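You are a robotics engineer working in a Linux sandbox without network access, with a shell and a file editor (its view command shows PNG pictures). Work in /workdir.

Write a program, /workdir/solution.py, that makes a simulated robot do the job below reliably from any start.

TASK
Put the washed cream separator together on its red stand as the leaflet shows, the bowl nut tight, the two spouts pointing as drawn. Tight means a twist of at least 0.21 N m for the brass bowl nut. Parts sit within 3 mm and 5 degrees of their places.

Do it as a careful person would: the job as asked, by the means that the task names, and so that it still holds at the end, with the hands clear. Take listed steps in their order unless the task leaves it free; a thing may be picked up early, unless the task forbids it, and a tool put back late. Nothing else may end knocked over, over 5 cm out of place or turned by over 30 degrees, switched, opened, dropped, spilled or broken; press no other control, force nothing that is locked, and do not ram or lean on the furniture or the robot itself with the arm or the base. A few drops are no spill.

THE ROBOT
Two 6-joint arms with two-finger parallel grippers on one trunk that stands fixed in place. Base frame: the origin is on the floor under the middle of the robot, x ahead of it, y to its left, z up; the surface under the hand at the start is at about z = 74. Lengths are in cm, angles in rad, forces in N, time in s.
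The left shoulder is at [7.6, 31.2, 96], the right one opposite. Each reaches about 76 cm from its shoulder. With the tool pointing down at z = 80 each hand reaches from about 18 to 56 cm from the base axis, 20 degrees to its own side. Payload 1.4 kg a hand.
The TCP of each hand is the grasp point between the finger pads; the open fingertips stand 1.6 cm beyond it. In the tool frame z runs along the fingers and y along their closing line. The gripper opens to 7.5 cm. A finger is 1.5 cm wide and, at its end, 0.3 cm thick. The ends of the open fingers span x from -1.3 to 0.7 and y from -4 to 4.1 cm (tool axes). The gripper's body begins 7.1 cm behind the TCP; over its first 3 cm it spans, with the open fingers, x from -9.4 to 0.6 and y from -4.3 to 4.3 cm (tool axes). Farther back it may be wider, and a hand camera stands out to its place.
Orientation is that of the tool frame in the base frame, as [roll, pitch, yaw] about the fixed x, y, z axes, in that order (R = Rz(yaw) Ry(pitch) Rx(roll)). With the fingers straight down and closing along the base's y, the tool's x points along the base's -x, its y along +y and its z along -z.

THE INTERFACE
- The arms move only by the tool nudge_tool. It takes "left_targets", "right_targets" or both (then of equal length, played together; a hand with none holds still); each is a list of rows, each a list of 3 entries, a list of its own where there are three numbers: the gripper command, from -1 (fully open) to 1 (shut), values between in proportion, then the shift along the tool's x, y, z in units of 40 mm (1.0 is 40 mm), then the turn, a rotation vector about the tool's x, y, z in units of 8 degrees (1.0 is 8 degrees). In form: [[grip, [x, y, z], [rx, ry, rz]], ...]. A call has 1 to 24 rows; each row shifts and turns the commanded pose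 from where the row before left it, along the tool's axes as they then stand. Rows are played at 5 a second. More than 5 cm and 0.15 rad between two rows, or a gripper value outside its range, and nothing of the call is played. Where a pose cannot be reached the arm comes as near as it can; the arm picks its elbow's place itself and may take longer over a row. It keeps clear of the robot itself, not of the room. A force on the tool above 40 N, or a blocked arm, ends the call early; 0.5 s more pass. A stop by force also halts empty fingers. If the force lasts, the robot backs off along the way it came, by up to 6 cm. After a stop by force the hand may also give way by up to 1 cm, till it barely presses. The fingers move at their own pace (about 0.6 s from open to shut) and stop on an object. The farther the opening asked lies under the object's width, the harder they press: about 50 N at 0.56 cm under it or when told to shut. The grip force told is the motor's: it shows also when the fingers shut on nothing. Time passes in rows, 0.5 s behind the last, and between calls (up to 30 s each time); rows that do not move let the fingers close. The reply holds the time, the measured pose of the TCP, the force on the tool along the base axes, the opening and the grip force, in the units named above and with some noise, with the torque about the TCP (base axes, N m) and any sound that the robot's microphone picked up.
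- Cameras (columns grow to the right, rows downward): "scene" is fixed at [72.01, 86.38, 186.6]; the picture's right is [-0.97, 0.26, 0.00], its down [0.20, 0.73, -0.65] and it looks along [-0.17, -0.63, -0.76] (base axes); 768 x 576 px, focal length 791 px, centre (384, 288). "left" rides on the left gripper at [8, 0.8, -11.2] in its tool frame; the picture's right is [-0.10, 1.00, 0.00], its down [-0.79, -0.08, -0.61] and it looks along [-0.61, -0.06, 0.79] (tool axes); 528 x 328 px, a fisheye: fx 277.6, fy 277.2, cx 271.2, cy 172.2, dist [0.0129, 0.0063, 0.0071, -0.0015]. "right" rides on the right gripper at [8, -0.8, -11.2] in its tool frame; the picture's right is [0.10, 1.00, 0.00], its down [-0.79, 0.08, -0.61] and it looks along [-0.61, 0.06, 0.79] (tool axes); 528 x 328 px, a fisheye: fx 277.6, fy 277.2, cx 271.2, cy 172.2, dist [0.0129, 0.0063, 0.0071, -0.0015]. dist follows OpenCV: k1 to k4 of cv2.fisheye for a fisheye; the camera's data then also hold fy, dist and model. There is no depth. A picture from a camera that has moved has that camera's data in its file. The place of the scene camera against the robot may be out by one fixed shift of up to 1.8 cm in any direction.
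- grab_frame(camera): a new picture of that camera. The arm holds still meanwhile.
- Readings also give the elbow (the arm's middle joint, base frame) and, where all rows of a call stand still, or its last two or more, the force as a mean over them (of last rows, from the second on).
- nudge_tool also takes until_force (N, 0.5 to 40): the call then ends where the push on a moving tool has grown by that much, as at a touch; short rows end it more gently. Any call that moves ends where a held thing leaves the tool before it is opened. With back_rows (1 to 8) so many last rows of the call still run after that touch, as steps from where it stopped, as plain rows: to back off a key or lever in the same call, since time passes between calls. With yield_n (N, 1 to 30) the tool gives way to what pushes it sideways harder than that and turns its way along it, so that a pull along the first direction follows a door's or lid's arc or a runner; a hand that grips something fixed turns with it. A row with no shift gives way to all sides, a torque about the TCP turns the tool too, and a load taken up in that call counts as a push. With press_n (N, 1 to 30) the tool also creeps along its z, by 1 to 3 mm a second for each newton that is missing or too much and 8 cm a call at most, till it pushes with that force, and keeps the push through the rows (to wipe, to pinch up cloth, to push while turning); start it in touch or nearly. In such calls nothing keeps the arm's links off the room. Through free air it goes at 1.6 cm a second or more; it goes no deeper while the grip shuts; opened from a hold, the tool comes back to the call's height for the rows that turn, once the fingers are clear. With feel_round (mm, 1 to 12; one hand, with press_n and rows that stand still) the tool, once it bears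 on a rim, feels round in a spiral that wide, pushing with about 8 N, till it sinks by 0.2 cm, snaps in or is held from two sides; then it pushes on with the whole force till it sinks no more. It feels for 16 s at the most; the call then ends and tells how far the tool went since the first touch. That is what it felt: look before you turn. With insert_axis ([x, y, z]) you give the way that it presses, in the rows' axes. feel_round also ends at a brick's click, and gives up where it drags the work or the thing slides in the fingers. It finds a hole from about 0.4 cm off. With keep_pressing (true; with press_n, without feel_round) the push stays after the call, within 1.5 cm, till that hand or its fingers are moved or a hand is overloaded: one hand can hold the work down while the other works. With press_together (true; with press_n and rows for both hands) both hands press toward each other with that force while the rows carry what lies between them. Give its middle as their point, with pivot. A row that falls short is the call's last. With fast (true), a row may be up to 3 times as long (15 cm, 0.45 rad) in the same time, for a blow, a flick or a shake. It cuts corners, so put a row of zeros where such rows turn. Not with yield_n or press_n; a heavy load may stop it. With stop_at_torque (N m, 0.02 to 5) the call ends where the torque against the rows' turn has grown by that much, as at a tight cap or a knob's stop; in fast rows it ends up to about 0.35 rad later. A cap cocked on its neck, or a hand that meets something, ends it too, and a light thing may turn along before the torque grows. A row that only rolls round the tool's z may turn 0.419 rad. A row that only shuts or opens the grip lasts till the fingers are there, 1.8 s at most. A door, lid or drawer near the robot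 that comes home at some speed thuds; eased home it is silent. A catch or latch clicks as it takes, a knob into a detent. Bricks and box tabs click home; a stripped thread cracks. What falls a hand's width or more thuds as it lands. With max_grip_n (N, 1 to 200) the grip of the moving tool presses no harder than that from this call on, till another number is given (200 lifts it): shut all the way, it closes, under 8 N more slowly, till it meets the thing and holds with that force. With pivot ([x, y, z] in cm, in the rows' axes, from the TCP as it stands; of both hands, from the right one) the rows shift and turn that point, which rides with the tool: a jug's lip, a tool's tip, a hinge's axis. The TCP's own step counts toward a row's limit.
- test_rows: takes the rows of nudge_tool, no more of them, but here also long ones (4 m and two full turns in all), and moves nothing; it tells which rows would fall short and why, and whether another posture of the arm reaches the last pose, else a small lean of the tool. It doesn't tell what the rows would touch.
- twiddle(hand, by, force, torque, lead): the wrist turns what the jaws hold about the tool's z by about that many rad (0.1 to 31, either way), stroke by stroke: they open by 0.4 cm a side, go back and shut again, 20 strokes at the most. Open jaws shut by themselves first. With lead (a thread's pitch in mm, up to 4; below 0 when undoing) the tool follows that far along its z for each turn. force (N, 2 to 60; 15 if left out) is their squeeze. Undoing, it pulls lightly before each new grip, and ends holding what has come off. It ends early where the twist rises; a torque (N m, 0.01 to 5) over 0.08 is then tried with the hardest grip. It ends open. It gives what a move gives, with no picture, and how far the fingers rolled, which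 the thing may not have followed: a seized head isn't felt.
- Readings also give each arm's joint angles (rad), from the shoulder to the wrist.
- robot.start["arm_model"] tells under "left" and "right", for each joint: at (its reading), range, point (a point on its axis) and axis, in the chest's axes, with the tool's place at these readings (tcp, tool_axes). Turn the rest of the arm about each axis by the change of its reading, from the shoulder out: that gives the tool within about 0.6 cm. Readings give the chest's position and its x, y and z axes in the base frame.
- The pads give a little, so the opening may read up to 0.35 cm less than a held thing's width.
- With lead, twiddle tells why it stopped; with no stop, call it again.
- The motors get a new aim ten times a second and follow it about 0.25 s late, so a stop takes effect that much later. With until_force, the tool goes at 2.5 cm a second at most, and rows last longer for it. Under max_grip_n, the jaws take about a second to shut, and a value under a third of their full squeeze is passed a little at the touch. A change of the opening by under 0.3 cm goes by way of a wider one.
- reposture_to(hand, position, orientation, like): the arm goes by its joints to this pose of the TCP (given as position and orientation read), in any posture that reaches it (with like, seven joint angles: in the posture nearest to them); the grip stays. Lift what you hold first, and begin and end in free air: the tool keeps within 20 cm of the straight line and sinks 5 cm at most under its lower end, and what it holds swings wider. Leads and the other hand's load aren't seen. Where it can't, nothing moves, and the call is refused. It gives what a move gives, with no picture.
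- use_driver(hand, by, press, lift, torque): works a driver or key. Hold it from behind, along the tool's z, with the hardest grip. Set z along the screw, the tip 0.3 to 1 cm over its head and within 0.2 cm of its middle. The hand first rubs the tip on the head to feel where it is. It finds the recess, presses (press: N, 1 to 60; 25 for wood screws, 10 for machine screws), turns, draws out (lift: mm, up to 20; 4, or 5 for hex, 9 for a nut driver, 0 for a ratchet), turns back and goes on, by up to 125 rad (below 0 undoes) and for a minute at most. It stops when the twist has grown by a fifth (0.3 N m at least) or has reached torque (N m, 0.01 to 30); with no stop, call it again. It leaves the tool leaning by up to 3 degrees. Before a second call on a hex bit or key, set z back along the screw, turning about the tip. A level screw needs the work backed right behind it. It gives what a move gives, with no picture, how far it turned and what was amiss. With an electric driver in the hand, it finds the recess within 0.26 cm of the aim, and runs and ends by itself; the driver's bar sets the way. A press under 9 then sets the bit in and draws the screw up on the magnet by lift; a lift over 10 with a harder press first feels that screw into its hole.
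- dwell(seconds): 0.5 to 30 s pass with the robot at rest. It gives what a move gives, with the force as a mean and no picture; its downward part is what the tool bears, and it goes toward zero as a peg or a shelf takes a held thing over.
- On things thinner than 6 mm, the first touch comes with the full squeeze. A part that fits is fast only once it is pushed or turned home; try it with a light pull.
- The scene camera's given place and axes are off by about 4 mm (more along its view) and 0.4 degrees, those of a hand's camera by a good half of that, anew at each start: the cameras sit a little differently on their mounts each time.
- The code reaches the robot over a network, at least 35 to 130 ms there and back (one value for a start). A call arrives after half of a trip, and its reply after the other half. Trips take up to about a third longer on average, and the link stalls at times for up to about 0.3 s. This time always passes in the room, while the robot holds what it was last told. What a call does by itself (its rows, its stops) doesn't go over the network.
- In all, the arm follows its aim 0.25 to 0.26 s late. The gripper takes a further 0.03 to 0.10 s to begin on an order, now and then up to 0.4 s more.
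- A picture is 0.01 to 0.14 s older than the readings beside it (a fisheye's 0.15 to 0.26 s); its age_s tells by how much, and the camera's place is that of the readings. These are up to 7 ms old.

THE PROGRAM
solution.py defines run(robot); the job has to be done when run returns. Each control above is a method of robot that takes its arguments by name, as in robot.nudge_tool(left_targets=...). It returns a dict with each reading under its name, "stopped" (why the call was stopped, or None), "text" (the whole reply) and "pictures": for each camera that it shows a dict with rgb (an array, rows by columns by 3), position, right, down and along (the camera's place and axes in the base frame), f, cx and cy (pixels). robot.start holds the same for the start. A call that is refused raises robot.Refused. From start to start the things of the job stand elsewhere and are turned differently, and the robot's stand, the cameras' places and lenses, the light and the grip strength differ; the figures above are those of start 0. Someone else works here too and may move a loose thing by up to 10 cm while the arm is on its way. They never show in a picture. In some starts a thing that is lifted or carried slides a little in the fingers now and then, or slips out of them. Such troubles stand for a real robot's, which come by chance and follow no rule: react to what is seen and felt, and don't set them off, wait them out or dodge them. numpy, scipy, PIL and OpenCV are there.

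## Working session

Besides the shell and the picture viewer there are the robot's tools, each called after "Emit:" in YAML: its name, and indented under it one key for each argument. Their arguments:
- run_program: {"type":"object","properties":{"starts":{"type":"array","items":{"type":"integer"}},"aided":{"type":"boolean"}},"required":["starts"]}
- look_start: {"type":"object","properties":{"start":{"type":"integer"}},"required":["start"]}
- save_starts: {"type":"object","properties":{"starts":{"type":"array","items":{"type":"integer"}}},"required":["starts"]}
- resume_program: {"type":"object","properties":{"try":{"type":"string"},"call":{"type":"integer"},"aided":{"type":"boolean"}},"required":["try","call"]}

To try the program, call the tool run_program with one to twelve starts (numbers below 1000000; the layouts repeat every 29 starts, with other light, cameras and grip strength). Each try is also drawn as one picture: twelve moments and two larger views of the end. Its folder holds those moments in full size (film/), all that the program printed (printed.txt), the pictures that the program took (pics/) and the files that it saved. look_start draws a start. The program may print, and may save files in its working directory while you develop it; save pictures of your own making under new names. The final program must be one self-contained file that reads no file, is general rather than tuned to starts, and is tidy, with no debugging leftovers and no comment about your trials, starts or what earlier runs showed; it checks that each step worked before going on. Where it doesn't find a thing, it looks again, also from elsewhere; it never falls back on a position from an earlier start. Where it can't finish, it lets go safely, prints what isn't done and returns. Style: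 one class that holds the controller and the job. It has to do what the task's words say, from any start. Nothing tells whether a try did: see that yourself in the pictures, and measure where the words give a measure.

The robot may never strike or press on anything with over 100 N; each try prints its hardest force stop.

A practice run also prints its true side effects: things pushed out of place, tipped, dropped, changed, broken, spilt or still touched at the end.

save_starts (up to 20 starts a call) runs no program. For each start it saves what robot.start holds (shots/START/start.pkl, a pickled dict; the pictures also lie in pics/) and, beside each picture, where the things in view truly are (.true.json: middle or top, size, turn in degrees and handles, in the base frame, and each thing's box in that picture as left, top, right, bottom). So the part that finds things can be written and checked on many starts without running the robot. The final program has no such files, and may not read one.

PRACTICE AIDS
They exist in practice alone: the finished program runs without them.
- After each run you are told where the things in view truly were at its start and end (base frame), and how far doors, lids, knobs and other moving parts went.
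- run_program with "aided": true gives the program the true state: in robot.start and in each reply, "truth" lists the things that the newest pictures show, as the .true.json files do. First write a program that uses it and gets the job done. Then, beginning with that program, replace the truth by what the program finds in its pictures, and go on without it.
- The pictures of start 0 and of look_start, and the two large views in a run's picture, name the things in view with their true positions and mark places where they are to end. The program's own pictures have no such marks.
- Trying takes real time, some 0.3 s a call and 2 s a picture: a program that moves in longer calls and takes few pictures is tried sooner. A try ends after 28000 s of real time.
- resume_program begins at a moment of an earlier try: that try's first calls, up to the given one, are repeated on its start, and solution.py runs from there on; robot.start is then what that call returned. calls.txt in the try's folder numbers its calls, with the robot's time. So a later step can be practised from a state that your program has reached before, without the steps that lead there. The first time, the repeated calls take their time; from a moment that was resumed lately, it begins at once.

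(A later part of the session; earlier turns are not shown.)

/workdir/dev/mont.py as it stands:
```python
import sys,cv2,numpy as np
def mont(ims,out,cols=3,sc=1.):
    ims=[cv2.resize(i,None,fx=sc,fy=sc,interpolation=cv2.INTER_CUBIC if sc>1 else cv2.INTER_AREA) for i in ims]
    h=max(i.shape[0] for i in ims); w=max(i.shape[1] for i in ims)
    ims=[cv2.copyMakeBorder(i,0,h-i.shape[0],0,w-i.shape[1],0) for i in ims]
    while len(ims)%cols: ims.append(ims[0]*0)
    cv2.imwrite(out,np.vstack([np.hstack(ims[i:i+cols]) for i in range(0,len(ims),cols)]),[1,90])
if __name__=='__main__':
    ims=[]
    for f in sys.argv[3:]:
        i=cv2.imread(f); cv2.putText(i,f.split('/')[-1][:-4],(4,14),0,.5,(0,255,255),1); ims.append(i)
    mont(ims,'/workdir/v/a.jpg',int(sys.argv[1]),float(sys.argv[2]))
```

```bash
cd /workdir; cat src/c_filter.py
```

```text
# ---------------------------------------------------------------- the parts and how they go together

def grip(width, opening, floor, band, force, wall=0.0, slant=0.0):
    """A way to hold a part: across its middle, or by its wall at the given radius.

    The fingertips end floor above the part's foot, and the pads bear band above them.
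    """
    return Record(width=width, opening=opening, floor=floor, band=band, force=force, wall=wall, slant=slant)


GRIPS = {
    "base": (grip(1.2, 4, 2.2, 1.4, 30), grip(1.2, 4, 5.6, 1.4, 30)),
    "ring": (grip(6.6, 7.5, -.05, .35, 12),),
    "holder": (grip(1.78, 4.5, 2.1, 1.1, 20),),
    "silver disc": (grip(5.35, 7, -.5, .6, 12),),
    "brass disc": (grip(5.35, 7, -.5, .6, 12),),
    "hood": (grip(6.4, 7.5, .8, 1, 25), grip(3.38, 5.5, 5.2, .45, 25)),
    "nut": (grip(2.9, 4.4, .25, .6, 20),),
    "white spout": (grip(.32, 1.5, 5.1, .9, 200, wall=5.64),),
    "yellow spout": (grip(.32, 2, 1.9, 1.2, 200, wall=5.64),),
    "chamber": (grip(.32, 2, 1.7, 1.1, 200, wall=5.64),),
    "float": (grip(5.2, 6.6, .85, .65, 15),),
    "tank": (grip(.25, 2.2, 6.2, 1.3, 200, wall=8.25, slant=10.5 * DEG),),
    "plug": (grip(2.16, 4, 7.7, 1, 25),),
}


def fitting(kind, onto, gates, seat, drop=0.0, turn=None):
    """One step of the leaflet. Heights are those of the part's foot over the table.

    At each gate the part begins to pass something; it is let go drop above its seat.
    turn is the direction of its pipe, counted from that of the stand's label.
    """
    return Record(kind=kind, onto=onto, gates=gates, seat=seat, drop=drop, turn=turn)


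LEAFLET = (
    fitting("base", "stand", (8.8,), 7.8),
    fitting("ring", "base", (16.6, 9.0), 8.6, drop=0.2),
    fitting("holder", "base", (16.6, 14.8), 9.0),
    *(fitting("silver disc", "base", (16.6, 14.8, 11.9), 9.0 + 0.385 * n, drop=0.5) for n in range(1, 7)),
    fitting("brass disc", "base", (16.6, 14.8), 11.7, drop=0.5),
    fitting("hood", "base", (16.6, 11.8), 9.1),
    fitting("nut", "base", (16.6,), 16.15),
    fitting("white spout", "stand", (16.6, 7.6), 7.0, turn=-90 * DEG),
    fitting("yellow spout", "white spout", (16.6, 13.6), 12.95, turn=90 * DEG),
    fitting("chamber", "yellow spout", (17.0,), 16.3),
    fitting("float", "chamber", (19.9, 17.9), 17.3),
    fitting("tank", "chamber", (19.9,), 19.3),
    fitting("plug", "tank", (27.8, 21.3), 19.8),
)
NEEDED = Counter(["stand"] + [step.kind for step in LEAFLET])
TILTS = np.r_[0:45:5, 45:78:2.5] * DEG
BEARINGS = np.arange(36) * 10 * DEG


def grip_poses(way, short=0.0):
    """The tool in a part's frame for each tilt (and side of a wall), stopping short of its middle by so much."""
    depth = np.maximum((way.band - 0.5 * np.sin(TILTS)) / (np.cos(TILTS) + 0.45 * np.sin(TILTS)), 0.15)
    pad = np.stack([-0.45 * depth, 0 * depth, 1.6 - depth], -1)
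    rise = depth * np.cos(TILTS) + (0.5 + 0.45 * depth) * np.sin(TILTS)
    aside = np.sqrt(max(way.wall ** 2 - short ** 2, 0))
    return np.concatenate([pose([-short, side * aside, way.floor] + rise[:, None] * UP,
                                spin([-side * way.slant, 0, 0]) @ tool_axes(0, TILTS)) @ pose(-pad)
                           for side in ((-1, 1) if way.wall else (0,))])


# ---------------------------------------------------------------- the robot and its job

# The filter's state: for each arm its joint errors, the tilt of its root, the error of its camera's
# mount, and a slack that changes from place to place; then the fixed camera's error; then the things.
ARM_SPREAD = np.r_[[1.0 * DEG] * 3, [3 * DEG] * 3, 0, .003, .003, .012, .012, 0, [2.0] * 3, [.4 * DEG] * 3,
                   [.25] * 3, [.3 * DEG] * 3, [.08] * 3, [.13 * DEG] * 3]
SHIFT, ROOT, MOUNT, SLACK = slice(12, 15), slice(15, 18), slice(18, 24), slice(24, 30)
STATE = {"left": slice(0, 30), "right": slice(30, 60), "scene": slice(60, 66)}
SCENE_SPREAD = np.r_[[1.0] * 3, [.45 * DEG] * 3]


class Assembler:
    """Finds the parts, moves the arms and puts the separator together."""

    def __init__(self, robot):
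        self.robot = robot
        self.readings = robot.start
        self.state = np.zeros(STATE["scene"].stop)
        self.spread = np.diag(np.r_[ARM_SPREAD, ARM_SPREAD, SCENE_SPREAD] ** 2)
        self.things = []
        self.rests = []
        self.bare_table = np.zeros(len(SPOTS), bool)
        self.arms = {}
        for hand in HANDS:
            reading = self.reading(hand)
            mount = inverse(reading) @ picture_pose(robot.start["pictures"][hand])
            self.arms[hand] = Record(aim=reading, lead=np.zeros(6), grip=-1.0, mount=mount, looked_from=reading,
                                     held=None, hold=None, way=None)
            # However the joints are off, the fingertips lie close to where they are read.
            nudged = self.tool(hand, errors=1e-4 * np.eye(len(ARM_SPREAD)))
            slopes = np.zeros((3, len(self.state)))
            slopes[:, STATE[hand]] = step_between(reading, nudged)[:, :3].T / 1e-4
            doubt = slopes @ self.spread @ slopes.T + 0.7 ** 2 * np.eye(3)
            self.spread -= self.spread @ slopes.T @ np.linalg.solve(doubt, slopes @ self.spread)

    # ------------------------------------------------------------ where things are

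    def reading(self, hand):
        axes = Rotation.from_euler("xyz", self.readings[hand + "_orientation"]).as_matrix()
        return pose(self.readings[hand + "_position"], axes)

    def width(self, hand):
        return self.readings[hand + "_width"]

    def tool(self, hand, reading=None, errors=None):
        """Where the tool truly is when it reads so."""
        reading = self.reading(hand) if reading is None else reading
        errors = self.state[STATE[hand]] if errors is None else errors
        joints = joints_for(hand, reading)[0]
        bent = arm_chain(hand, joints + joint_errors(hand, joints, errors))[0]
        root = pose(arm_base(hand), spin(errors[..., ROOT])) @ pose(-arm_base(hand))
        return stepped(root @ bent, errors[..., SLACK])

    def joints(self, hand, tool, rounds=12):
        """The joint readings that truly bring the tool to this pose, and the spare reach."""
        errors = self.state[STATE[hand]]
        tool = pose(arm_base(hand), spin(-errors[ROOT])) @ pose(-arm_base(hand)) @ stepped(tool, -errors[SLACK])
        true, spare = joints_for(hand, tool)
        joints, shifted_spare = joints_for(hand, pose(-errors[SHIFT]) @ tool)
        joints = joints - errors[:6]
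        for _ in range(rounds):
            joints[..., 2] = np.maximum(joints[..., 2], 0.2)
            joints += 0.7 * (true - joints - joint_errors(hand, joints, errors))
        return joints, np.minimum(spare, 2 * shifted_spare - spare)

    def camera_pose(self, view, errors=None):
        errors = self.state[STATE[view.camera]] if errors is None else errors
        if view.camera == "scene":
            return stepped(view.given, errors)
        mount = self.arms[view.camera].mount
        return self.tool(view.camera, view.given @ inverse(mount), errors) @ stepped(mount, errors[..., MOUNT])

    def named(self, kind):
        return [thing for thing in self.things if thing.kind == kind]

    def standing(self):
        return [thing for thing in self.things if not any(thing is arm.held for arm in self.arms.values())]

    def place(self, thing):
        return self.state[thing.slot]

    def thing_pose(self, thing):
        """The pose of a thing's foot; its x runs toward its label or pipe."""
        for hand, arm in self.arms.items():
            if arm.held is thing:
                return self.tool(hand) @ arm.hold
        return pose(self.place(thing), spin(thing.yaw * UP))

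    def add_thing(self, kind, place, spread):
        size = len(self.state)
        thing = Record(kind=kind, slot=slice(size, size + 3), shape=SHAPES[kind], yaw=0.0, yaw_doubt=np.pi,
                       fitted=False, resting=kind in RESTS and place[2] > TABLE + 1)
        self.state, self.spread = np.pad(self.state, (0, 3)), np.pad(self.spread, (0, 3))
        self.things.append(thing)
        self.set_place(thing, place, spread)
        return thing

    def forget(self, thing):
        self.things = [other for other in self.things if other is not thing]

    def set_place(self, thing, place, spread, carrier=None):
        """Starts a thing's place anew; standing on a carrier, it shares the doubt about that one's place."""
        self.state[thing.slot] = place
        self.spread[thing.slot] = self.spread[carrier.slot] if carrier else 0
        self.spread[:, thing.slot] = self.spread[:, carrier.slot] if carrier else 0
        self.spread[thing.slot, thing.slot] += np.diag(np.square(spread))

    def all_rests(self):
        """The shapes and places of the pegs and rails, whether their parts are still on them or not."""
        return self.rests + [(RESTS[t.kind], np.r_[self.place(t)[:2], TABLE]) for t in self.things if t.resting]

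    # ------------------------------------------------------------ learning from pictures

    def behind_arms(self, view, points):
        """Which points are out of the picture, or behind an arm."""
        eye = view.pose[:3, 3]
        hidden = ~in_picture(view, project(view, points))
        lengths = np.linalg.norm(points - eye, axis=1, keepdims=True)
        for hand, (tool, width) in view.hands.items():
            if hand == view.camera:
                to_tool = inverse(tool)
                hidden |= behind_gripper(width, transform(to_tool, points), transform(to_tool, eye)[0])
            else:
                centres, radii = view.spheres[hand]
                along = (points - eye) / lengths @ (centres - eye).T
                aside = ((centres - eye) ** 2).sum(1) - along ** 2
                hidden |= ((aside < (radii + 0.3) ** 2) & (along > 0) & (along < lengths)).any(1)
        return hidden

    def hidden(self, view, points, but):
        """Which points are out of sight, not counting what this thing hides."""
        eye = view.pose[:3, 3]
        hidden, rays = self.behind_arms(view, points), unit(points - eye)
        for other in self.things:
            if other is not but:
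                frame = self.thing_pose(other)
                middle = transform(frame, other.shape.height / 2 * UP)[0] - eye
                size = np.hypot(other.shape.radius, other.shape.height / 2)
                near = ~hidden & (middle @ middle - (rays @ middle) ** 2 < size ** 2)
                if near.any():
                    back = inverse(frame)
                    hidden[near] = behind_turned(other.shape, transform(back, points[near]), transform(back, eye)[0])
        return hidden

    def tracer(self, view, thing):
        """A function that gives the visible outline of this thing at a pose."""
        def trace(frame):
            eye = transform(inverse(frame), view.pose[:3, 3])[0]
            points, directions = turned_outline(thing.shape, eye, 3 * np.linalg.norm(eye) / view.focal[0])
            points, directions = transform(frame, points), directions @ frame[:3, :3].T
            seen = ~self.hidden(view, points, thing) & ((points[:, 2] > TABLE + 4.2) | (thing.kind != "plug"))
            return points[seen], directions[seen]
        return trace

    def absorb(self, view, fit, slopes, spread):
        """Updates the filter from a fit whose guess depended on the state by slopes and had this covariance."""
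        gain = self.spread @ slopes.T @ np.linalg.inv(spread)
        self.state = self.state + gain @ fit.step
        self.spread = self.spread - gain @ (spread - fit.covariance) @ gain.T
        self.locate(view)

    def locate(self, view):
        """Sets where the camera and the arms were when the picture was taken."""
        view.pose = self.camera_pose(view)
        view.hands = {hand: (self.tool(hand, reading), width) for hand, (reading, width) in view.readings.items()}
        view.spheres = {hand: arm_spheres(hand, *view.hands[hand])[:2] for hand in HANDS}

    def camera_slopes(self, view, point):
        """How a body at this point seems to shift and turn in the view as the state changes."""
        errors = self.state[STATE[view.camera]]
        moves = step_between(view.pose, self.camera_pose(view, errors + 1e-4 * np.eye(len(errors)))) / 1e-4
        moves[:, :3] += np.cross(moves[:, 3:], point - view.pose[:3, 3])
        slopes = np.zeros((6, len(self.state)))
        slopes[:, STATE[view.camera]] = -moves.T
        return slopes

    def sight(self, view, thing, least=0.28):
        """Looks for a standing thing where it is believed to be; True if it is there, None if out of sight."""
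        slopes = self.camera_slopes(view, self.place(thing))
        slopes[:3, thing.slot] = np.eye(3)
        away = self.place(thing) - view.pose[:3, 3]
        depth = 0.01 * away @ away / view.focal[0] / np.sqrt(thing.shape.radius) + 0.002
        noise = np.diag(np.r_[[0.015 + 0.2 * np.linalg.norm(away) / view.focal[0]] * 3, [0.5 * DEG] * 3] ** 2)
        noise[:3, :3] += np.outer(unit(away), unit(away)) * (4 * depth) ** 2
        spread = slopes @ self.spread @ slopes.T + noise
        fit = fit_outline(view, self.tracer(view, thing), self.thing_pose(thing), spread)
        view.fits[thing.slot.start] = fit
        if fit is None or fit.points < 30:
            return None
        if fit.score < least or fit.surprise > 25:
            return False
        self.absorb(view, fit, slopes, spread)
        return True

    def sight_mark(self, view, thing):
        """Measures which way a thing's label or pipe points; True if it shows."""
        frame, eye = self.thing_pose(thing), view.pose[:3, 3]

        def marks(frames):
            mark = mark_outline(thing.kind, transform(inverse(frames), eye)[:, 0])
            points, _, on, beside = transform(frames, mark)
            own = behind_turned(thing.shape, mark[0].reshape(-1, 3), np.repeat(transform(inverse(frames), eye)[:, 0], 24, 0))
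            seen = ~(own | self.hidden(view, points.reshape(-1, 3), thing)).reshape(len(frames), -1)
            return points, mark[1] @ np.swapaxes(frames[:, :3, :3], 1, 2), on, beside, seen

        def trace(frame):
            points, directions, _, _, seen = marks(frame[None])
            return points[seen], directions[seen]

        span = min(np.pi, 4 * thing.yaw_doubt + 4 * DEG)
        frames = frame @ pose(axes=spin(np.arange(-span, span, 1.5 * DEG)[:, None] * UP))
        points, directions, on, beside, seen = marks(frames)
        pixels, normals, _ = outline_in(view, points.reshape(-1, 3), directions.reshape(-1, 3))
        colours = colour_map(view, "brass" if thing.kind == "yellow spout" else "white")
        merits = (edge_strength(view, pixels, normals).reshape(seen.shape)
                  + 0.6 * (sample(colours, project(view, on)) - sample(colours, project(view, beside))))
        merits = (merits * seen).mean(1)
        if merits.max() < 0.55:
            return False
        spread = np.diag(np.r_[[0.03] * 3, 0.4 * DEG, 0.4 * DEG, 3 * DEG] ** 2)
        fit = fit_outline(view, trace, frames[merits.argmax()], spread)
        if fit is None or fit.score < 0.35:
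            return False
        turn, doubt = wrap(azimuth(fit.pose[:3, 0]) - azimuth(frame[:3, 0])), fit.covariance[5, 5] + (0.6 * DEG) ** 2
        gain = thing.yaw_doubt ** 2 / (thing.yaw_doubt ** 2 + doubt)
        thing.yaw, thing.yaw_doubt = thing.yaw + gain * turn, np.sqrt(gain * doubt)
        for arm in self.arms.values():
            if arm.held is thing:
                arm.hold = arm.hold @ pose(axes=spin(gain * turn * UP))
        return True

    def sight_held(self, view):
        """Measures how the held part lies in the fingers, even if it has slid; True if it is seen there."""
        arm, tool = self.arms[view.camera], self.tool(view.camera)
        trace = self.tracer(view, arm.held)

        def fit_from(start, slide):
            lever = np.eye(6)
            lever[:3, 3:] = np.cross(np.eye(3), start[:3, 3] - tool[:3, 3]).T
            lever = lever @ np.kron(np.eye(2), tool[:3, :3])
            loose = np.r_[slide, 0.12, slide, 2 * DEG, 4 * DEG, 2 * DEG]
            return fit_outline(view, trace, start, lever @ np.diag(loose ** 2) @ lever.T)

        best = fit_from(tool @ arm.hold, 0.2)
        if best is None or best.score < 0.5:
            for swing in np.array([0, -8, 8, -16, 16, -26, 26, -38, 38]) * DEG:
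                fit = fit_from(tool @ pose(axes=spin([0, swing, 0])) @ arm.hold, 0.5)
                if fit is not None and fit.points > 40 and (best is None or fit.score > best.score + 0.06):
                    best = fit
        view.fits[arm.held.slot.start] = best
        if best is None or best.score < 0.25:
            return False
        arm.hold = inverse(tool) @ best.pose
        return True

    def find_fingers(self, view):
        """Learns from the fingers in the picture how the camera sits on its hand."""
        hand = view.camera
        tool = self.tool(hand)
        points, directions = finger_outline(self.width(hand))
        slopes = self.camera_slopes(view, tool[:3, 3])
        slopes[:, :STATE[hand].start + MOUNT.start] = slopes[:, STATE[hand].start + MOUNT.stop:] = 0
        spread = slopes @ self.spread @ slopes.T + np.diag(np.r_[[0.02] * 3, [0.3 * DEG] * 3] ** 2)
        fit = fit_outline(view, lambda frame: (transform(frame, points), directions @ frame[:3, :3].T), tool, spread)
        if fit.score > 0.3:
            self.absorb(view, fit, slopes, spread)

    def take_view(self, camera):
        """Takes a picture; an arm's slack is the less known the farther it has moved."""
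        view = make_view(self.robot.grab_frame(camera=camera)["pictures"][camera])
        view.camera, view.fits, view.found = camera, {}, {}
        view.readings = {hand: (self.reading(hand), self.width(hand)) for hand in HANDS}
        if camera in HANDS:
            arm = self.arms[camera]
            moved = step_between(arm.looked_from, self.reading(camera))
            arm.looked_from = self.reading(camera)
            kept = np.exp(-np.linalg.norm(moved[:3]) / 25 - np.linalg.norm(moved[3:]) - 0.02)
            slack = np.arange(len(self.state))[STATE[camera]][SLACK]
            self.state[slack] *= kept
            self.spread[slack] *= kept
            self.spread[:, slack] *= kept
            self.spread[slack, slack] += (1 - kept ** 2) * ARM_SPREAD[SLACK] ** 2
        self.locate(view)
        return view

    def look(self, camera):
        """Takes a picture and learns from it where arm, held part and the things in view are."""
        view = self.take_view(camera)
        held = self.arms[camera].held if camera in HANDS else None
        if held:
            view.found[held.slot.start] = self.sight_held(view)
        for thing in sorted(self.standing(), key=lambda t: (t.kind != "stand", -t.shape.radius)):
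            if np.linalg.norm(self.place(thing) - view.pose[:3, 3]) < view.focal[0] / 4.5:
                view.found[thing.slot.start] = self.sight(view, thing)
        for thing in self.things:
            if thing.kind in ("stand", *PIPES) and thing.yaw_doubt > 0.4 * DEG and seen(view, thing):
                self.sight_mark(view, thing)
        return view
```

```bash
cd /workdir; cat /tmp/src_old/d_motion.py; cat dev/lib.py dev/exp.py dev/mk.py
```

```text
    def sight_held(self, view):
        """Measures how the held part lies in the fingers; True if it is seen there."""
        arm = self.arms[view.camera]
        tool = self.tool(view.camera)
        start = tool @ arm.hold
        lever = np.eye(6)
        lever[:3, 3:] = np.cross(np.eye(3), start[:3, 3] - tool[:3, 3]).T
        lever = lever @ np.kron(np.eye(2), tool[:3, :3])
        trace = self.tracer(view, arm.held.shape, arm.held)
        spread = lever @ np.diag(np.r_[0.2, 0.12, 0.2, 2 * DEG, 4 * DEG, 2 * DEG] ** 2) @ lever.T
        fit = fit_outline(view, trace, start, spread)
        self.last_fit = fit
        if fit is None or fit.score < 0.25:
            return False
        arm.hold = inverse(tool) @ fit.pose
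        return True

    def look(self, camera):
        """Takes a picture and learns from it where arm, held part and the things in view are."""
        view = self.take_view(camera, self.robot.grab_frame(camera=camera)["pictures"][camera])
        view.found = {}
        held = [arm.held for arm in self.arms.values()]
        if camera in HANDS and self.arms[camera].held:
            view.holding = self.sight_held(view)
        for thing in sorted(self.things, key=lambda t: (t.kind != "stand", -t.shape.radius)):
            near = camera == "scene" or np.linalg.norm(self.place(thing) - view.pose[:3, 3]) < 50
            if near and not any(thing is h for h in held):
                view.found[id(thing)] = self.sight(view, thing)
        view.pose = self.camera_pose(view, self.state[STATE[camera]])
        return view

    # ------------------------------------------------------------ moving

    def play(self, hand, rows, **guards):
        """Plays rows; True if all of them ran."""
        for first in range(0, len(rows), 24):
            self.readings = self.robot.nudge_tool(**{hand + "_targets": rows[first:first + 24]}, **guards)
            short = any(words in self.readings["text"] for words in ("out of reach", "would meet"))
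            if self.readings["stopped"] or short:
                self.arms[hand].aim, self.arms[hand].lead = self.reading(hand), np.zeros(6)
                return False
        return True

    def move(self, hand, *goals, pace=4.0, rest=1, exact=False, **guards):
        """Takes the tool through these true poses in straight lines, at pace cm a row.

        With exact, the command stays as far ahead of the soft arm as it is now.
        """
        arm = self.arms[hand]
        start, rows = self.tool(hand, arm.aim), []
        if exact is not None:
            arm.lead = step_between(self.tool(hand), start) * exact
        for goal in goals:
            goal = stepped(goal, arm.lead)
            whole, shares = step_between(start, goal), np.linspace(0, 1, 25)
            line = stepped(start, shares[:, None] * whole)
            offsets = joints_for(hand, line)[0] - self.joints(hand, line)[0]
            # The arm's error follows a change of posture slowly, so such a change gets more rows.
            effort = np.maximum(np.abs(np.diff(offsets, axis=0)).max(1) / 0.016,
                                max(np.linalg.norm(whole[:3]) / pace, np.linalg.norm(whole[3:]) / 0.13, 0.01) / 24)
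            effort = np.r_[0, np.cumsum(effort)]
            shares = np.interp(np.linspace(0, effort[-1], int(effort[-1] + 2))[1:], effort, shares)
            for aim in arm_chain(hand, self.joints(hand, stepped(start, shares[:, None] * whole))[0])[0]:
                row = step_between(np.eye(4), inverse(arm.aim) @ aim)
                rows.append([arm.grip, (row[:3] / 4).tolist(), (row[3:] / (8 * DEG)).tolist()])
                arm.aim = aim
            start = goal
        return self.play(hand, rows + [[arm.grip, [0, 0, 0], [0, 0, 0]]] * rest, **guards)

    def miss(self, hand, goal):
        return step_between(self.tool(hand), goal)

    def open_to(self, hand, width):
        self.arms[hand].grip = float(np.clip(1 - width / 3.75, -1, 1))
        self.play(hand, [[self.arms[hand].grip, [0, 0, 0], [0, 0, 0]]])

    def shut(self, hand, force):
        self.arms[hand].grip = 1.0
        self.play(hand, [[1.0, [0, 0, 0], [0, 0, 0]]] * 2, max_grip_n=force)

    def around(self, hand, bearing, reach, height, tilt):
        """A tool pose in the arm's own plane; bearing counts outward from straight ahead."""
        bearing = bearing * SIDE[hand]
        place = arm_base(hand) * [1, 1, 0] + reach * heading(np.array(bearing)) + height * UP
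        return pose(place, tool_axes(bearing, tilt))
import pickle,json,glob,sys,time,os
sys.path.insert(0,'/workdir/dev')
from mont import mont
for f in sorted(glob.glob('/workdir/src/[a-f]_*.py')): pass
exec(compile(''.join(open(f).read() for f in sorted(glob.glob('/workdir/src/[a-m]_*.py'))),'/workdir/v/all.py','exec'))
open('/workdir/v/all.py','w').write(''.join(open(f).read() for f in sorted(glob.glob('/workdir/src/[a-m]_*.py'))))
np.set_printoptions(suppress=True,linewidth=200,precision=2)
NAMES={'bowl base':'base','black sealing ring':'ring','disc holder':'holder','bowl hood':'hood','white milk spout':'white spout','yellow cream spout':'yellow spout','blue float chamber':'chamber','orange float':'float','milk tank':'tank'}
def truth_list(T):
    out=[]
    for t in T:
        p=np.array(t['centre'][:2]+t['foot_top_z'][:1]); a=np.radians(t['yaw'])
        if 'spout' in t['name']: p-=2.85*heading(a)
        out.append((NAMES.get(t['name'],t['name']),p,a))
    return out
def shot_truth(s):
    out=[]
    for f in glob.glob(f'/workdir/shots/{s}/pics/*.true.json'):
        for t in truth_list(json.load(open(f))['things']):
            if not any(o[0]==t[0] and np.linalg.norm(o[1]-t[1])<1 for o in out): out.append(t)
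    return out
def overlay(A,view,sc=2,gam=.7,things=None):
    im=cv2.resize((255*(view.rgb[...,::-1]/255.)**gam).astype(np.uint8),None,fx=sc,fy=sc,interpolation=cv2.INTER_CUBIC)
    for t in things or A.things:
        P,_=A.tracer(view,t.shape,t)(A.thing_pose(t))
        for u in np.round((project(view,P)+.5)*sc-.5).astype(int): im[u[1],u[0]]=(255,0,255)
    return im
def replay_views(run,every=1):
    L=pickle.load(open(glob.glob(f'/workdir/runs/{run}*/log.pkl')[0],'rb'))
    for i,(n,k,r,snap) in enumerate(L):
        if n=='grab_frame' and snap:
            A=Assembler.__new__(Assembler); A.__dict__.update(pickle.loads(snap))
            for t in A.things: t.shape=SHAPES.get(t.kind,t.shape)
            class R:
                grab_frame=staticmethod(lambda camera,r=r:r)
            A.robot=R; yield i,A,k['camera'],r
def bright(im,g=.6): return (255*(im[...,::-1]/255.)**g).astype(np.uint8)

import pickle, time, base64, os
np.set_printoptions(suppress=True,linewidth=200,precision=2)
NAMES={'bowl base':'base','black sealing ring':'ring','disc holder':'holder','bowl hood':'hood','white milk spout':'white spout','yellow cream spout':'yellow spout','blue float chamber':'chamber','orange float':'float','milk tank':'tank'}
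def truth_list(T):
    out=[]
    for t in (T['things'] if isinstance(T,dict) else T):
        p=np.array(t['centre'][:2]+t['foot_top_z'][:1]); a=np.radians(t['yaw'])
        if 'spout' in t['name']: p-=2.85*heading(a)
        out.append((NAMES.get(t['name'],t['name']),p,a,t))
    return out
class Rec:
    def __init__(s,r): s.r=r; s.start=r.start; s.log=[('start',{},r.start,None)]; s.Refused=r.Refused; s.A=None; s.n0=0
    def __getattr__(s,n):
        def f(**k):
            snap=s.A.snap() if n=='grab_frame' and s.A else None
            r=getattr(s.r,n)(**k); s.log.append((n,k,r,snap)); return r
        return f
class Exp(Assembler):
    def snap(s): return pickle.dumps({k:v for k,v in s.__dict__.items() if k not in('robot','last_fit')and k!='readings'}|{'readings':{k:v for k,v in s.readings.items() if k!='pictures'}})
    def n(s): return s.robot.n0+len(s.robot.log)-1
    def ckpt(s,tag): open(f'ck_{tag}_{s.n()}.pkl','wb').write(s.snap()); print('CK',tag,s.n())
    def get(s,kind,near=None):
        c=[t for t in s.things if t.kind==kind and not t.fitted] or [t for t in s.things if t.kind==kind]
        return c[0] if near is None else min(c,key=lambda t:np.linalg.norm(s.place(t)[:2]-near))
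    def say(s,h,tag,goal=None):
        r=s.readings; e='' if goal is None else s.miss(h,goal)
        print(s.n(),tag,'z%.2f'%s.tool(h)[2,3],'' if goal is None else f'miss{e[:3]}{(e[3:]/DEG).round(1)}','F',r[h+'_wrist_force'],'w',r[h+'_width'],r[h+'_grip_force'],*[l[:90] for l in r['text'].split('\n') if not l.startswith(('left_','right_','chest','time','left j','right j','stops so'))])
    def at(s,h,p,tilt,daz=0):
        p=np.array(p,float); return pose(p,tool_axes(azimuth(p-arm_base(h))+daz*DEG,tilt*DEG))
    def hop(s,h,goal,z=90,**k):
        a=s.tool(h,s.arms[h].aim); s.move(h,raised(a,max(0,z-a[2,3])),raised(goal,max(0,z-goal[2,3])),goal,**k)
    def park(s,h): s.move(h,s.around(h,35*DEG,28,100,15*DEG))
    def truth(s,kind):
        for n,k,r,_ in s.robot.log[::-1]:
            if n=='grab_frame': return [(p.round(2).tolist(),t['tilt'],t['yaw']) for kk,p,a,t in truth_list(r['truth']) if kk==kind and (kind!='silver disc' or np.linalg.norm(p[:2]-s.place(s.get('stand'))[:2])<5)]
    def setup(s,extra):
        seen=[]
        for k,p,a,_ in truth_list(s.robot.start['truth'])+extra:
            if not any(o[0]==k and np.linalg.norm(o[1]-p)<1 for o in seen): seen.append((k,p)); s.add_thing(k,np.array(p,float),[.05,.05,.02] if _ else [.3,.3,.02]).yaw=a
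        for h in HANDS:
            v=s.take_view(h,s.robot.start['pictures'][h]); s.find_fingers(v); P0=s.spread.copy()
            for it in range(2):
                s.spread=P0.copy()
                for t in sorted(s.things,key=lambda t:-t.shape.radius): s.sight(v,t)
    def grasp(s,h,t,tilt,floor,bite,daz=0,side=0,roll=0):
        p=s.place(t); b=azimuth(p-arm_base(h))+daz*DEG; th=tilt*DEG
        T=pose(p+side*heading(b+np.pi/2)+floor*UP,spin(roll*DEG*heading(b))@tool_axes(b,th))
        return pose(spin(roll*DEG*heading(b))@((1.6*np.cos(th)+.6*np.sin(th))*UP-(bite*np.sin(th)-.1*np.cos(th))*heading(b)))@T
    def pick(s,h,t,tilt,floor,bite,force,opening=7.5,daz=0,side=0,lift=5,z=90,roll=0):
        g=lambda:s.grasp(h,t,tilt,floor,bite,daz,side,roll); s.arms[h].grip=1-opening/3.75
        s.hop(h,raised(g(),t.shape.height-floor+1.5),z=z); v=s.look(h); print('pre',t.kind,v.found.get(id(t)),s.place(t))
        s.move(h,raised(g(),max(.6,t.shape.height-floor+.4 if t.shape.height<3 else .6)),pace=1,rest=0); s.say(h,'near',g())
        s.move(h,g(),pace=.6,exact=True,until_force=12); s.say(h,'at',g())
        T=s.thing_pose(t); s.shut(h,force); s.say(h,'shut',g()); s.arms[h].hold=inverse(s.tool(h))@T; s.arms[h].held=t; H0=s.arms[h].hold
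        s.move(h,raised(s.tool(h),lift),pace=1,exact=True); v=s.look(h); d=step_between(H0,s.arms[h].hold); s.say(h,f'lifted {v.holding} d{d[:3]}{(d[3:]/DEG).round(1)}'); print('  est',s.thing_pose(t)[:3,3],lean(s.thing_pose(t))/DEG,'true',s.truth(t.kind))
    def goal(s,h,p,yaw=None):
        T=s.thing_pose(s.arms[h].held); R=T[:3,:3]; w=np.cross(R[:,2],UP); R=spin(unit(w)*lean(T))@R
        if yaw is not None: R=spin(wrap(yaw-azimuth(R[:,0]))*UP)@R
        return pose(p,R)@inverse(s.arms[h].hold)
    def put(s,h,carrier,entry,seat,release,daz=0,opening=7.5,steps=(),yaw=None,up=None,force=10,letgo=True):
        t=s.arms[h].held; P=lambda z:np.r_[s.place(carrier)[:2],TABLE+z]
        g=s.goal(h,P(entry+2),yaw)
        if yaw is None: w=wrap(azimuth(P(0)-arm_base(h))+daz*DEG-azimuth(g[:3,1])+np.pi/2); g=pose(P(0),spin(w*UP))@pose(-P(0))@g
        s.hop(h,g,z=g[2,3]+1); H0=s.arms[h].hold; v=s.look(h); d=step_between(H0,s.arms[h].hold); print('hover',v.holding,d[:3],(d[3:]/DEG).round(1),'est',s.thing_pose(t)[:3,3],'true',s.truth(t.kind),'axis',P(0)[:2])
        for z in (entry+.9,entry+.25): g=s.goal(h,P(z),yaw); s.move(h,g,pace=.6,exact=True); s.say(h,'down',g)
        for z in (*steps,release):
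            g=s.goal(h,P(z),yaw); ok=s.move(h,g,pace=.4,exact=True if z==(*steps,release)[0] or z==release else None,until_force=force); s.say(h,f'in {z}',g)
            if not ok: break
        v=s.look(h); print(' held',v.holding,s.thing_pose(t)[:3,3],round(lean(s.thing_pose(t))/DEG,1),'true',s.truth(t.kind))
        if not letgo: return
        T=s.thing_pose(t); s.open_to(h,opening); s.arms[h].held=None; s.set_place(t,P(seat),[.1,.1,.3],carrier); t.fitted=True; t.yaw=azimuth(T[:3,0])
        s.move(h,raised(s.tool(h),up or max(3,entry-release+1)),pace=1.5,exact=True); v=s.look(h); print(' placed',t.kind,v.found.get(id(t)),s.place(t)-P(0),'true',s.truth(t.kind))
def run(robot):
    R=Rec(robot)
    if CK:
        A=Exp.__new__(Exp); A.__dict__.update(pickle.loads(base64.b64decode(CK))); A.robot=R; R.n0=CKN
        for t in A.things: t.shape=SHAPES[t.kind]
        A.readings=robot.start
        for h in HANDS: A.arms[h].aim=A.reading(h)
    else: A=Exp(R)
    R.A=A
    try: job(A)
    finally: pickle.dump(R.log,open('log.pkl','wb'))
import sys,glob,base64
s=''.join(open(f).read() for f in sorted(glob.glob('/workdir/src/[a-m]_*.py')))+open('/workdir/dev/exp.py').read()+open(sys.argv[1]).read()
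if len(sys.argv)>2:
    f=glob.glob(sys.argv[2])[0]; n=int(f[:-4].split('_')[-1]); print(f,'call',n); s+=f"\nCK={base64.b64encode(open(f,'rb').read())!r}\nCKN={n}\n"
else: s+="\nCK=None\n"
open('/workdir/solution.py','w').write(s); compile(s,'s','exec')
```

View /workdir/start0/pics/000_scene.png

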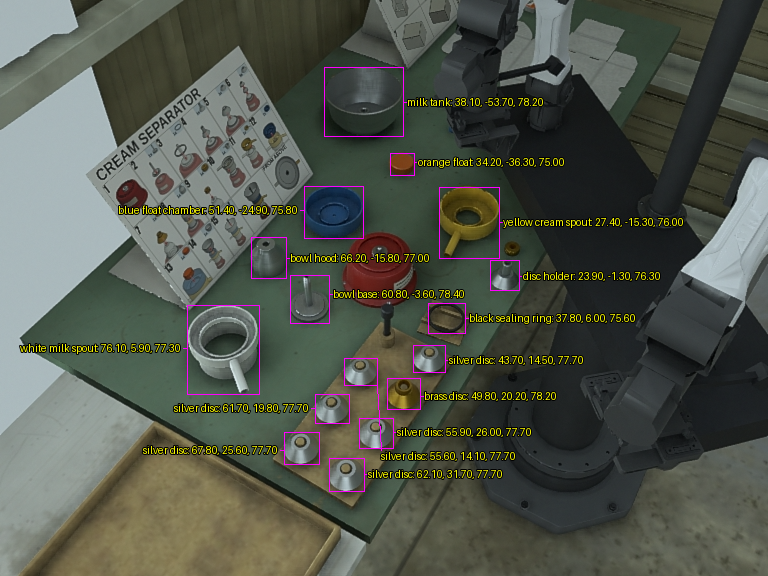

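```bash
cd /workdir; ls v | head -80; ls runs; cat dev/j4.py; cat dev/j3.py; ls shots/0 shots/0/pics; python -c "
import json;d=json.load(open('shots/0/pics/000_scene.true.json'));print(d.keys());[print(t) for t in d['things']]"
```

```text
a.jpg
a.png
all.py
leaf.pkl
o0
o1
sheet0.jpg
sheet12.jpg
sheet18.jpg
sheet24.jpg
sheet6.jpg
003_start5
004_start5
005_start5
006_start5
006_start7
006_start9
007_start5
008_start5
009_start20
009_start5
010_start5
011_start5
012_start5
013_start5
014_start5
015_start5
016_start5
017_start5
018_start5
def job(A):
    st=A.get('stand'); base=A.get('base'); h='right'; nut=A.get('nut'); hood=A.get('hood'); o='left'
    A.pick(h,nut,30,.25,.3,15,opening=4.5,z=95)
    A.put(h,base,16.6,16,16.2,daz=45,steps=(16.4,),letgo=False,force=20)
    P=lambda z:np.r_[A.place(base)[:2],TABLE+z]
    g=A.goal(h,P(15.85)); A.move(h,g,pace=.15,exact=None,rest=3); A.say(h,f'press',g); print(A.thing_pose(nut)[:3,3])
    G=lambda back:pose(-back*heading(azimuth(P(0)-arm_base(o))-30*DEG))@A.grasp(o,hood,65,.5,.4,daz=-30)
    A.arms[o].grip=-1
    A.move(o,raised(G(12),8),G(8),G(4.5),rest=3); A.say(o,'pre',G(4.5)); A.look(o)
    A.move(o,G(3.5),pace=.5,exact=True); A.move(o,G(0),pace=.7,exact=True); A.say(o,'in',G(0)); A.look(o);  A.move(o,G(0),pace=.7,exact=True); A.shut(o,25); A.say(o,'shut',G(0))
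    g0=g
    about=lambda a,g:pose(P(0),spin(-a*DEG*UP))@pose(-P(0))@g
    for s in range(19):
        gs=[about(a,g) for a in range(10,81,10)]
        ok=A.move(h,*gs,exact=None,rest=3,stop_at_torque=.35); A.say(h,f'turn {s}',gs[-1])
        v=A.look(h); T=A.thing_pose(nut); print('   ',A.readings[h+'_ft_torque'][2],A.readings[o+'_ft_torque'][2],v.holding,T[:3,3],round(lean(T)/DEG,1),A.truth('base'),A.truth('hood'),A.truth('brass bowl nut'))
        a0=int(wrap(azimuth(g[:3,1])-azimuth(A.tool(h)[:3,1]))/DEG)
        A.open_to(h,4.2); g=raised(g0,T[2,3]-P(15.85)[2])
        if not ok: break
        A.move(h,*[about(a,g) for a in range(a0,-1,-10)],exact=False); A.move(h,g,exact=True); A.shut(h,20); g=raised(g,-.15)
def job(A):
    h='left'
    def rows(T0,Ts):
        out=[]
        for T in Ts:
            r=step_between(np.eye(4),inverse(T0)@T); out.append([-1,(r[:3]/4).tolist(),(r[3:]/(8*DEG)).tolist()]); T0=T
        return out
    import re
    for b,tilt,z in [(0,0,76),(0,0,80),(0,15,76),(0,30,76),(0,30,80),(0,30,83),(0,30,86),(0,30,90),(0,50,80),(0,50,90),(-45,0,76),(-45,30,78),(-70,0,76),(45,0,76),(70,0,76),(80,30,76)]:
        rs=np.arange(40,17,-1.)
        Ts=[A.around(h,b*DEG,r,z,tilt*DEG) for r in rs]
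        t=A.robot.test_rows(left_targets=rows(A.reading(h),Ts))['text']
        m=re.search(r'row (\d+)',t)
        k=int(m.group(1))-1 if m else None
        print(b,tilt,z,None if k is None else (rs[k],transform(Ts[k],np.array([8,.8,-11.2])).round(1)),t[:130].replace('\n','|'))
shots/0:
pics
start.pkl

shots/0/pics:
000_left.json
000_left.png
000_left.true.json
000_right.json
000_right.png
000_right.true.json
000_scene.json
000_scene.png
000_scene.true.json
dict_keys(['time_s', 'things'])
{'name': 'bowl base', 'centre': [60.8, -3.6, 78.4], 'size': [7.0, 7.0, 8.8], 'yaw': -39.0, 'tilt': 0, 'foot_top_z': [74.0, 82.8], 'box': [290, 275, 329, 323]}
{'name': 'black sealing ring', 'centre': [37.8, 6.0, 75.6], 'size': [6.6, 6.6, 0.5], 'yaw': -128.0, 'tilt': 0, 'foot_top_z': [75.4, 75.9], 'box': [428, 303, 465, 333]}
{'name': 'disc holder', 'centre': [23.9, -1.3, 76.3], 'size': [5.4, 5.4, 4.6], 'yaw': -116.0, 'tilt': 0, 'foot_top_z': [74.0, 78.6], 'box': [490, 260, 519, 290]}
{'name': 'silver disc', 'centre': [62.1, 31.7, 77.7], 'size': [5.4, 5.4, 1.8], 'yaw': -137.0, 'tilt': 0, 'foot_top_z': [76.8, 78.6], 'box': [329, 458, 364, 491]}
{'name': 'silver disc', 'centre': [55.9, 26.0, 77.7], 'size': [5.4, 5.4, 1.8], 'yaw': -137.0, 'tilt': 0, 'foot_top_z': [76.8, 78.6], 'box': [359, 418, 393, 448]}
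{'name': 'silver disc', 'centre': [43.7, 14.5, 77.7], 'size': [5.4, 5.4, 1.8], 'yaw': -137.0, 'tilt': 0, 'foot_top_z': [76.8, 78.6], 'box': [413, 345, 445, 372]}
{'name': 'silver disc', 'centre': [67.8, 25.6, 77.7], 'size': [5.4, 5.4, 1.8], 'yaw': -137.0, 'tilt': 0, 'foot_top_z': [76.8, 78.6], 'box': [284, 432, 319, 464]}
{'name': 'silver disc', 'centre': [61.7, 19.8, 77.7], 'size': [5.4, 5.4, 1.8], 'yaw': -137.0, 'tilt': 0, 'foot_top_z': [76.8, 78.6], 'box': [315, 394, 349, 423]}
{'name': 'silver disc', 'centre': [55.6, 14.1, 77.7], 'size': [5.4, 5.4, 1.8], 'yaw': -137.0, 'tilt': 0, 'foot_top_z': [76.8, 78.6], 'box': [344, 358, 377, 385]}
{'name': 'brass disc', 'centre': [49.8, 20.2, 78.2], 'size': [5.4, 5.4, 2.8], 'yaw': -137.0, 'tilt': 0, 'foot_top_z': [76.8, 79.6], 'box': [387, 378, 420, 409]}
{'name': 'bowl hood', 'centre': [66.2, -15.8, 77.0], 'size': [6.4, 6.4, 6.0], 'yaw': -55.0, 'tilt': 0, 'foot_top_z': [74.0, 80.0], 'box': [251, 237, 286, 278]}
{'name': 'white milk spout', 'centre': [76.1, 5.9, 77.3], 'size': [17.3, 11.6, 6.6], 'yaw': 99.0, 'tilt': 0, 'foot_top_z': [74.0, 80.6], 'box': [187, 305, 259, 394]}
{'name': 'yellow cream spout', 'centre': [27.4, -15.3, 76.0], 'size': [17.3, 11.6, 4.0], 'yaw': 51.0, 'tilt': 0, 'foot_top_z': [74.0, 78.0], 'box': [439, 187, 499, 258]}
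{'name': 'blue float chamber', 'centre': [51.4, -24.9, 75.8], 'size': [11.6, 11.6, 3.6], 'yaw': 50.0, 'tilt': 0, 'foot_top_z': [74.0, 77.6], 'box': [304, 186, 363, 238]}
{'name': 'orange float', 'centre': [34.2, -36.3, 75.0], 'size': [5.2, 5.2, 2.0], 'yaw': 149.0, 'tilt': 0, 'foot_top_z': [74.0, 76.0], 'box': [390, 153, 414, 175]}
{'name': 'milk tank', 'centre': [38.1, -53.7, 78.2], 'size': [17.0, 17.0, 8.5], 'yaw': -45.0, 'tilt': 0, 'foot_top_z': [74.0, 82.5], 'box': [324, 67, 403, 136]}
```

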